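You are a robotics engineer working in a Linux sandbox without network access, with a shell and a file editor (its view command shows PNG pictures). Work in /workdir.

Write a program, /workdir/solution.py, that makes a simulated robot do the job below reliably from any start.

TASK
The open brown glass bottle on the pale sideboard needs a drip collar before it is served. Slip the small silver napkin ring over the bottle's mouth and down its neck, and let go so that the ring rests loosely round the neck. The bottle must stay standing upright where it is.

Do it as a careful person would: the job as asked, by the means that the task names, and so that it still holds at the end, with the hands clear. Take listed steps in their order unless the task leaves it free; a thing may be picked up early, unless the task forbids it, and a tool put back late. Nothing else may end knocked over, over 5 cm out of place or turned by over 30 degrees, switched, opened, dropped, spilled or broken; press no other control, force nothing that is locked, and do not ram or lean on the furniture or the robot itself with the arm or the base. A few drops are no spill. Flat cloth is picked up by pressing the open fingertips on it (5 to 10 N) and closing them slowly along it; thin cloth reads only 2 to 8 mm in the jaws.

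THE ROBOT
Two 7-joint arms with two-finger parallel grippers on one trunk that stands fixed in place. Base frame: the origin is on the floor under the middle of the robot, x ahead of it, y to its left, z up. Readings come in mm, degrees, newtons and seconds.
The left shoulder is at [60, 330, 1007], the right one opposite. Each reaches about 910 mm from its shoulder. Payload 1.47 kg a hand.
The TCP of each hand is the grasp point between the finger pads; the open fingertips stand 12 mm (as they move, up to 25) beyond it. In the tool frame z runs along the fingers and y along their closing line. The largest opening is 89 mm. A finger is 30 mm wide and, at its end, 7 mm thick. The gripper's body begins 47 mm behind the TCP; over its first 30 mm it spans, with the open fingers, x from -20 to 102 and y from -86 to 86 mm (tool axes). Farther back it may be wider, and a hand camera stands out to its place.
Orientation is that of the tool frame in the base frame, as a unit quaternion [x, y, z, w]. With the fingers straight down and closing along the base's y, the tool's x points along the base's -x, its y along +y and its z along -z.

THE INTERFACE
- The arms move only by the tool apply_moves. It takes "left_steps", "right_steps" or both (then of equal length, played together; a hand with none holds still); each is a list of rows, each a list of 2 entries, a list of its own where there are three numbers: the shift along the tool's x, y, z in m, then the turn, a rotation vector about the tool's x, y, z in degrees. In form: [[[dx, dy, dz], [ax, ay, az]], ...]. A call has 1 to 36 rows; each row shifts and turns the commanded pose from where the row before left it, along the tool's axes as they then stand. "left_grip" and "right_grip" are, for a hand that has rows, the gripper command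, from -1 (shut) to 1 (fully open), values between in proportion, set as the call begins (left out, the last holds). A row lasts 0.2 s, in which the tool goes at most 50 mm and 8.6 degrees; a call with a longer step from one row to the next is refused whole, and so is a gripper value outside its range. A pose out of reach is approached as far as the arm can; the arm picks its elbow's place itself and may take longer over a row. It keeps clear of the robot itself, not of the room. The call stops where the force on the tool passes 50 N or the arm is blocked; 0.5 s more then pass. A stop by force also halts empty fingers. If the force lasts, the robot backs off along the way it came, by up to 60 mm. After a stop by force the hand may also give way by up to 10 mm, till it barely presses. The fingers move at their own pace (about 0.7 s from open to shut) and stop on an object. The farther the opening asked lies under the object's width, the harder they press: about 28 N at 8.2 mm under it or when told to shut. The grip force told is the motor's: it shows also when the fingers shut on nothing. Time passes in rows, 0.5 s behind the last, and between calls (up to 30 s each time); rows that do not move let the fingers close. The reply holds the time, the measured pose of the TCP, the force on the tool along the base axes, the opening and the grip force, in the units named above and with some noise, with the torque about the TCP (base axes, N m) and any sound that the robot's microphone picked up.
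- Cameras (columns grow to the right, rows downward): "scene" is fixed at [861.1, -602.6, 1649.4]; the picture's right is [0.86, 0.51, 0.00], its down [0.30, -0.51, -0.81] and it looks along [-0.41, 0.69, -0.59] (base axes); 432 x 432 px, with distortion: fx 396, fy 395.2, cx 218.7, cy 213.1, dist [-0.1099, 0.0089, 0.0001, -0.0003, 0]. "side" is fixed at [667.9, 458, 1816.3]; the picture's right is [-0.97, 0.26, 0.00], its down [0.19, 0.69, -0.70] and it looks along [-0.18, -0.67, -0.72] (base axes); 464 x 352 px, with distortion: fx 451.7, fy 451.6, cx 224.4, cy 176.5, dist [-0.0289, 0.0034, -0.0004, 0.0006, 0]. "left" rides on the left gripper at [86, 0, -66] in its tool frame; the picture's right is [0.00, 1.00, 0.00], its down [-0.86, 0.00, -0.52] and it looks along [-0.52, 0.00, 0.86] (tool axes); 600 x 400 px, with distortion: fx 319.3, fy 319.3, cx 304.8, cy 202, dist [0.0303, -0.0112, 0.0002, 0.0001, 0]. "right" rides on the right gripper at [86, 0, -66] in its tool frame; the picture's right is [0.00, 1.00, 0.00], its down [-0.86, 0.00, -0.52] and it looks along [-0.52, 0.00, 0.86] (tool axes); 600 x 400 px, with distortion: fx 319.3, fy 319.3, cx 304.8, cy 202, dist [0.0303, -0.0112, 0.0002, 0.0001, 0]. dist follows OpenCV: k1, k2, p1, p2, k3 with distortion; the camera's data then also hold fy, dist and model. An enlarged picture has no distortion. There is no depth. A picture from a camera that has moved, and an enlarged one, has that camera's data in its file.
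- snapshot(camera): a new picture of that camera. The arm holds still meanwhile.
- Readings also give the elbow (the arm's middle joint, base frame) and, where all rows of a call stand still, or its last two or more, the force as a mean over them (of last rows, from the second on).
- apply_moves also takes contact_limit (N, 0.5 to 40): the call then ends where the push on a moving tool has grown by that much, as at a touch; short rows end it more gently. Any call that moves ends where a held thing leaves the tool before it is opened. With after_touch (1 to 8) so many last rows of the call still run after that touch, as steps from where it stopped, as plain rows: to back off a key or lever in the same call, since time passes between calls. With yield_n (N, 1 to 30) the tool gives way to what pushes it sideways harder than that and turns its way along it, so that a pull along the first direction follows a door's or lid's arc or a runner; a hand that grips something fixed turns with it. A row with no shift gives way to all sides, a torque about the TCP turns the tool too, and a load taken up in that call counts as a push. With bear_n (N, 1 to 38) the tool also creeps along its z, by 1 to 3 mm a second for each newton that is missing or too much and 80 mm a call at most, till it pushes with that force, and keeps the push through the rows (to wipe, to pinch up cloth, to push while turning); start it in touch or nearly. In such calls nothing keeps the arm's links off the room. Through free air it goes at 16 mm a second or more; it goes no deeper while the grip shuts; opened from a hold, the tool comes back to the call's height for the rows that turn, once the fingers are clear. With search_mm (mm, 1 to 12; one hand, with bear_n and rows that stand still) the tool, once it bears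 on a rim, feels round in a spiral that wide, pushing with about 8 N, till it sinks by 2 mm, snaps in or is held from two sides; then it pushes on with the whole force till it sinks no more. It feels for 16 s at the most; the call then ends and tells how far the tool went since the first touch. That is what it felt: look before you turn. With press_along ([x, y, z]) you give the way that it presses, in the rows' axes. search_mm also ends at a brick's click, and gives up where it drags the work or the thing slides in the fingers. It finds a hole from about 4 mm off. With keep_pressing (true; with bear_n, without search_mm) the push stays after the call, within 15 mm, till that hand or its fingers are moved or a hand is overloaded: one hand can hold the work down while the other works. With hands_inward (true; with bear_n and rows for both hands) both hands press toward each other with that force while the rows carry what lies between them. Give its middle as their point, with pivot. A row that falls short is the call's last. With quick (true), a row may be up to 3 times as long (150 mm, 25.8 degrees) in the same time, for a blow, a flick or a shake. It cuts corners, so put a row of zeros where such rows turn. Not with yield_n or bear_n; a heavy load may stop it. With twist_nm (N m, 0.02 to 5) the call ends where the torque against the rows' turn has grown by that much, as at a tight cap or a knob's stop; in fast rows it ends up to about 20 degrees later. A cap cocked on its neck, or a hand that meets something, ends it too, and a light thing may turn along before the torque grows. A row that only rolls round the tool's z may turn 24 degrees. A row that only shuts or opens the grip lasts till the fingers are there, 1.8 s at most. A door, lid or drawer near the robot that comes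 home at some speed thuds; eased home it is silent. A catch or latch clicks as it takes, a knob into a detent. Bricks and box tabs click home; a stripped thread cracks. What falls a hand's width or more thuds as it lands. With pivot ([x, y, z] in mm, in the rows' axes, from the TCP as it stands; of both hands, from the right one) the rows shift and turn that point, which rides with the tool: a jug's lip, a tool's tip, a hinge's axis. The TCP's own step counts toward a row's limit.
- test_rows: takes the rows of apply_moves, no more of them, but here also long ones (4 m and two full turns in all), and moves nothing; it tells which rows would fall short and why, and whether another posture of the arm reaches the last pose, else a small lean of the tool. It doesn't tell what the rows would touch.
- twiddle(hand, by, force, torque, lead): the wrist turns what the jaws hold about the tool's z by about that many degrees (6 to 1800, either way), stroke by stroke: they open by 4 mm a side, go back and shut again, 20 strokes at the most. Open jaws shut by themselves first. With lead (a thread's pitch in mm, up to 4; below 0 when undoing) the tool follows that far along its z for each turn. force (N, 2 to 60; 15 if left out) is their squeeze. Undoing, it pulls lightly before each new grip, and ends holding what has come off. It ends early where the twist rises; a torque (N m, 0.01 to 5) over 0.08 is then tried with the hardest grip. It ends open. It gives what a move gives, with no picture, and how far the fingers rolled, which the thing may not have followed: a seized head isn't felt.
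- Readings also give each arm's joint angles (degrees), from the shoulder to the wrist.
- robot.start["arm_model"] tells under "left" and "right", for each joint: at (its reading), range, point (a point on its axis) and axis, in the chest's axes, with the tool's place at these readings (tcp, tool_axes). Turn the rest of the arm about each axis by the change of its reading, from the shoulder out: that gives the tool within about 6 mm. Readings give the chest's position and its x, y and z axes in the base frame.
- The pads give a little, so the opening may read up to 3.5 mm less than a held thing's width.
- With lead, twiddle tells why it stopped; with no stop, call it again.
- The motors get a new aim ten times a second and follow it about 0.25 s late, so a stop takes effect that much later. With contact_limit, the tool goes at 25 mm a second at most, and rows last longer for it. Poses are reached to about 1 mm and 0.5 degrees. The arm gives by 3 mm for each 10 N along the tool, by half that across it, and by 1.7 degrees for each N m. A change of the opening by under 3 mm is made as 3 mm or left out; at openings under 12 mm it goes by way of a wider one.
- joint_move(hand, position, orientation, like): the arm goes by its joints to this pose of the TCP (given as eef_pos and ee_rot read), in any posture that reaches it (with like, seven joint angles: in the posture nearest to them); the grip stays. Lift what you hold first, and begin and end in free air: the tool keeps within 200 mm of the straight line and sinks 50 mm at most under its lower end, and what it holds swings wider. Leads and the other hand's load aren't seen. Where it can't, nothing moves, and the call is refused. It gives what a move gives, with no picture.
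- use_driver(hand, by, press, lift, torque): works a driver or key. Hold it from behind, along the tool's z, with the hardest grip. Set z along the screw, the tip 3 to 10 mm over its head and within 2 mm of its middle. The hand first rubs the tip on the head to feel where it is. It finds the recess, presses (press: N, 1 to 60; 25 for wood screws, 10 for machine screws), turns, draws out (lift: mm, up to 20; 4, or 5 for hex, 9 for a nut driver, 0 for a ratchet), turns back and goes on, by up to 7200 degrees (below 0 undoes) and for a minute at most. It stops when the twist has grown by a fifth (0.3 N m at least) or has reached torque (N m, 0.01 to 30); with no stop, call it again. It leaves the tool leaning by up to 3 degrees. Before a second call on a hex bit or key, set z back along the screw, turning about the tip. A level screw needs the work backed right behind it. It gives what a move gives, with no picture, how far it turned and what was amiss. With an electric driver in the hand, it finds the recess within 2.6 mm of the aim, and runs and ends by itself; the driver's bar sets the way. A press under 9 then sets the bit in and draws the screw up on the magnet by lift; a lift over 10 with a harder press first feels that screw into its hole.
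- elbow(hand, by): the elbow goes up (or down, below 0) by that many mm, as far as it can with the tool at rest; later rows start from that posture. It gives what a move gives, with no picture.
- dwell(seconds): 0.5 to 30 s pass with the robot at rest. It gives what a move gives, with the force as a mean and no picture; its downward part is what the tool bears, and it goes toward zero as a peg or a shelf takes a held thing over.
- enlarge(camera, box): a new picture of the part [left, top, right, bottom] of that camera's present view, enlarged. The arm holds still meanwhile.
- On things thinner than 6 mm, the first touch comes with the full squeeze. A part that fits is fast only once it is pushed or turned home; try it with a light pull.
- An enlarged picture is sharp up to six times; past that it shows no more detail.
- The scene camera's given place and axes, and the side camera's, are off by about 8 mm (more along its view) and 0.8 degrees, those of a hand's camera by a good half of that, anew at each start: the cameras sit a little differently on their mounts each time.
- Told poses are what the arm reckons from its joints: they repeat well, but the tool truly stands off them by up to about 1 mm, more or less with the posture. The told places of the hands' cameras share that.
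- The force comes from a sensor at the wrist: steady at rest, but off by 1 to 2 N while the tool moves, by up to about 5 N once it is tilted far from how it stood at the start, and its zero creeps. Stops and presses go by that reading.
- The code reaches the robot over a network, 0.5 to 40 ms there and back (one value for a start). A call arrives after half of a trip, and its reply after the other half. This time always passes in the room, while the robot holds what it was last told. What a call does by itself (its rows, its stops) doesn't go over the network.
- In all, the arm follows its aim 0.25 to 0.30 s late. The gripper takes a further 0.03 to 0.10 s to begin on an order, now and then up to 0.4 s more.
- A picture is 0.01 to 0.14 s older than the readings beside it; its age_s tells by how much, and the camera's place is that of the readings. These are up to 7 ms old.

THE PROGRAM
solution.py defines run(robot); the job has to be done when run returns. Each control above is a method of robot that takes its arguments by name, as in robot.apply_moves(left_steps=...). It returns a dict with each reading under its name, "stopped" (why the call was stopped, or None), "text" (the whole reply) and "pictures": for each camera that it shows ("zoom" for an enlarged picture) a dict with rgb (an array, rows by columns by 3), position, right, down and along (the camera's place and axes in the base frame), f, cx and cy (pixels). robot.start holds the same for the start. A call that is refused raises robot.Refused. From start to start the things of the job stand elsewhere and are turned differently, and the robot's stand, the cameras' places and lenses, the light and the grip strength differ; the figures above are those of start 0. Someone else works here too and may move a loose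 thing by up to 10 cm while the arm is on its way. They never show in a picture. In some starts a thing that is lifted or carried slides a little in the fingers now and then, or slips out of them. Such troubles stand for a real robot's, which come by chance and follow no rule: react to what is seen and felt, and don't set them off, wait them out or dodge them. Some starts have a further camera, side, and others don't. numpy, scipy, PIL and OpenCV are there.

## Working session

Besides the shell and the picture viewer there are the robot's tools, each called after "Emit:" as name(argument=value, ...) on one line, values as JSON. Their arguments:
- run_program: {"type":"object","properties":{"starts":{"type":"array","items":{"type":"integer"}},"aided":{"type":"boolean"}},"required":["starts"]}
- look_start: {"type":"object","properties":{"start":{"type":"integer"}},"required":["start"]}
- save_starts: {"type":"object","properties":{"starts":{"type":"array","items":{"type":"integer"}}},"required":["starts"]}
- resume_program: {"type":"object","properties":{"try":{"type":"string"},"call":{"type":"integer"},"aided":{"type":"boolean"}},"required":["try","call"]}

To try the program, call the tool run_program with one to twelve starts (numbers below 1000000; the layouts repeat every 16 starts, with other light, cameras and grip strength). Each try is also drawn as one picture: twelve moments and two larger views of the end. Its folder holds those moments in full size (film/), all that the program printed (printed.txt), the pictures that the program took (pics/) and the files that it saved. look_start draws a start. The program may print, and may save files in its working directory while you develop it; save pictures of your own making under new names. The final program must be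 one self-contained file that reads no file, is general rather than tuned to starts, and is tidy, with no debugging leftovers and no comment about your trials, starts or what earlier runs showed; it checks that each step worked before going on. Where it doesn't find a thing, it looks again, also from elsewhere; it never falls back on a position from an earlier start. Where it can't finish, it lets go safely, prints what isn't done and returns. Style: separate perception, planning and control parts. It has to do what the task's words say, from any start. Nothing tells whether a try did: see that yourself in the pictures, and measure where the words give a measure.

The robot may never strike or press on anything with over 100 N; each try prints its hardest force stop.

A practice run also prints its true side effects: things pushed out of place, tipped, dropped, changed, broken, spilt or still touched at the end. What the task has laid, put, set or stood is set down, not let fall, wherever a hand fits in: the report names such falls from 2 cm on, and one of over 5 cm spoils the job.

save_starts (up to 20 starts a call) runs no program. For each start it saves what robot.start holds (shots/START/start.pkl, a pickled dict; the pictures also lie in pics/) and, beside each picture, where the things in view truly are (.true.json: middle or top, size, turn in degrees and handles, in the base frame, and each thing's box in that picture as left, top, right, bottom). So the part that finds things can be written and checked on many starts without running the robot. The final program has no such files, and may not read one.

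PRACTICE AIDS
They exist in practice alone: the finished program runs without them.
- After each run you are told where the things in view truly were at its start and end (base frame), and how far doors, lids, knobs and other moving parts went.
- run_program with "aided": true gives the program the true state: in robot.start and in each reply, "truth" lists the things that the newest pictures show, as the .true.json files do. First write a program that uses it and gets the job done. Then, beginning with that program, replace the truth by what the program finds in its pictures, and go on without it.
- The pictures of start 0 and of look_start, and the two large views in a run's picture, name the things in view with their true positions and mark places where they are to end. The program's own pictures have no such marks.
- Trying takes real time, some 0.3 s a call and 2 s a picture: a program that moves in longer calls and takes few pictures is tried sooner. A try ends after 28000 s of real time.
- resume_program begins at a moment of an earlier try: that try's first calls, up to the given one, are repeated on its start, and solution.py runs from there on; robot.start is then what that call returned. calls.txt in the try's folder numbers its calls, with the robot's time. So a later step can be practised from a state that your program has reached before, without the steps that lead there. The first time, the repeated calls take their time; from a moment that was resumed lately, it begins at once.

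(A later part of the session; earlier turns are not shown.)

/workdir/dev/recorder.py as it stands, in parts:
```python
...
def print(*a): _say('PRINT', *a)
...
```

View /workdir/runs/028_start3200/film.png

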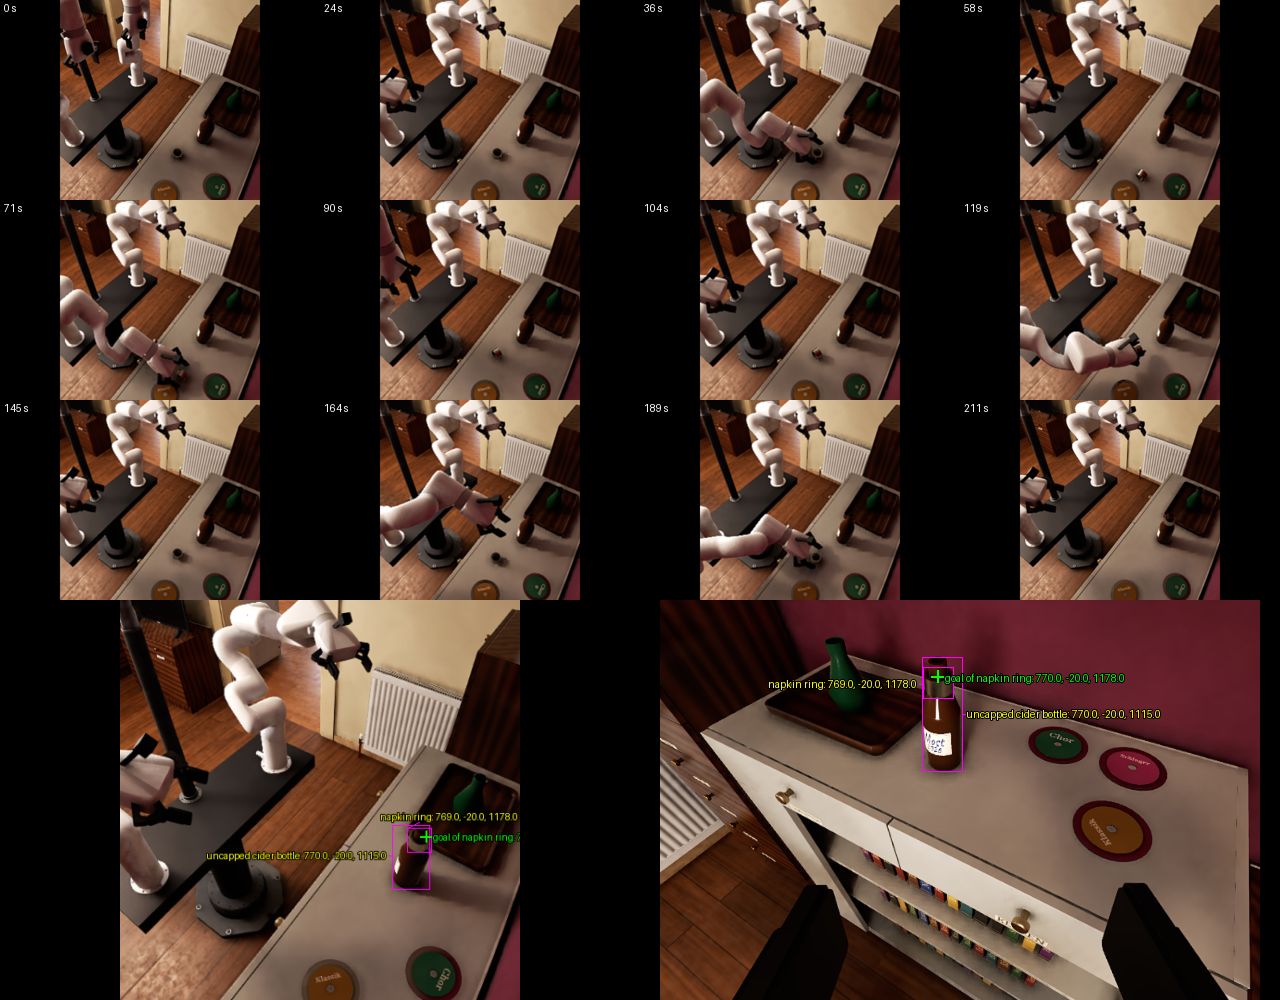

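```bash
cd /workdir && cmp solution.py runs/029_start3215/solution.py && cmp solution.py runs/028_start3200/solution.py && echo "final == tested"; grep -c slipped runs/02[3-5]_*/printed.txt runs/02[89]_*/printed.txt | grep -v ':0'; python3 - <<'E'
import cv2,glob,numpy as np
z=sorted(glob.glob('runs/028_start3200/pics/*_zoom.png'))
ims=[cv2.resize((255*(cv2.imread(p)/255.)**.7).astype(np.uint8),(170,170)) for p in z]
while len(ims)%7: ims.append(np.zeros((170,170,3),np.uint8))
cv2.imwrite('/tmp/s.png',np.vstack([np.hstack(ims[i:i+7]) for i in range(0,len(ims),7)])); print(len(z))
E
```

```text
final == tested
runs/024_start105/printed.txt:1
runs/025_start123457/printed.txt:1
runs/025_start39058/printed.txt:1
runs/028_start3200/printed.txt:2
runs/028_start3207/printed.txt:1
31
```

View /tmp/s.png

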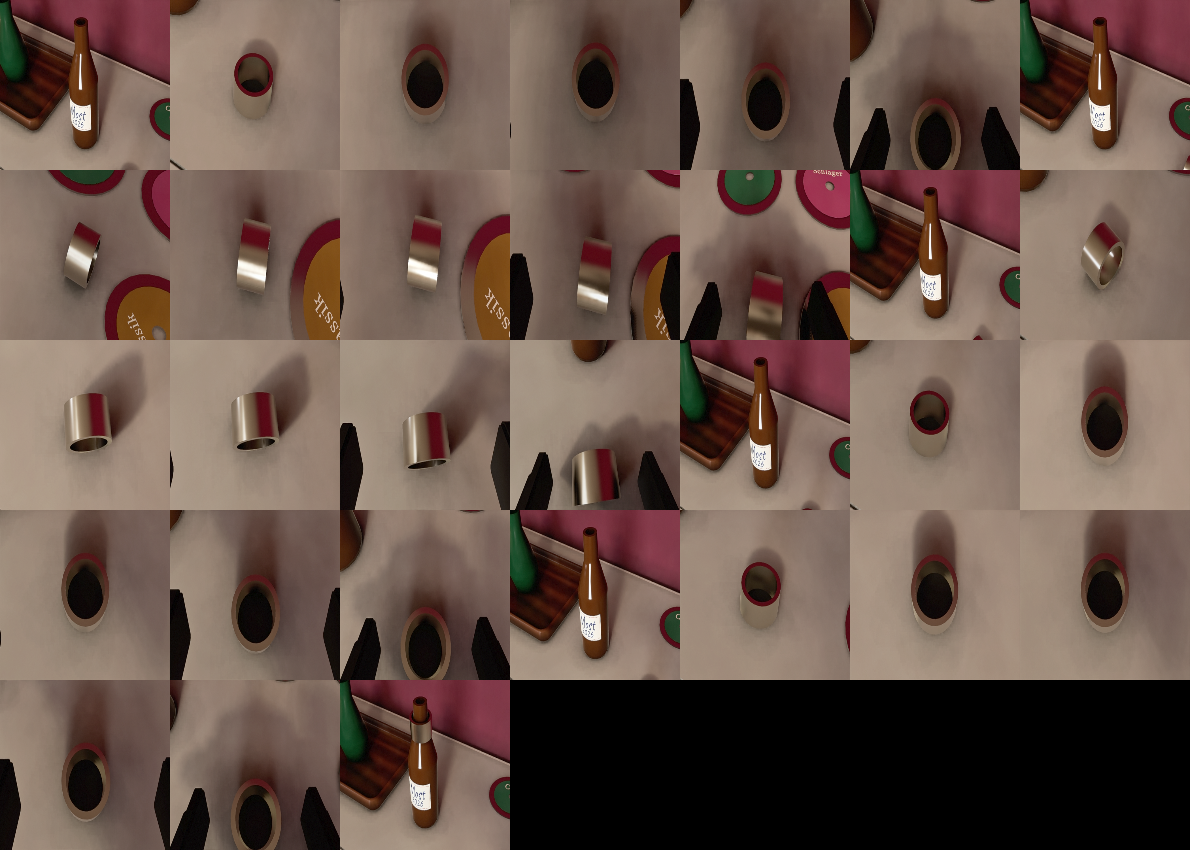

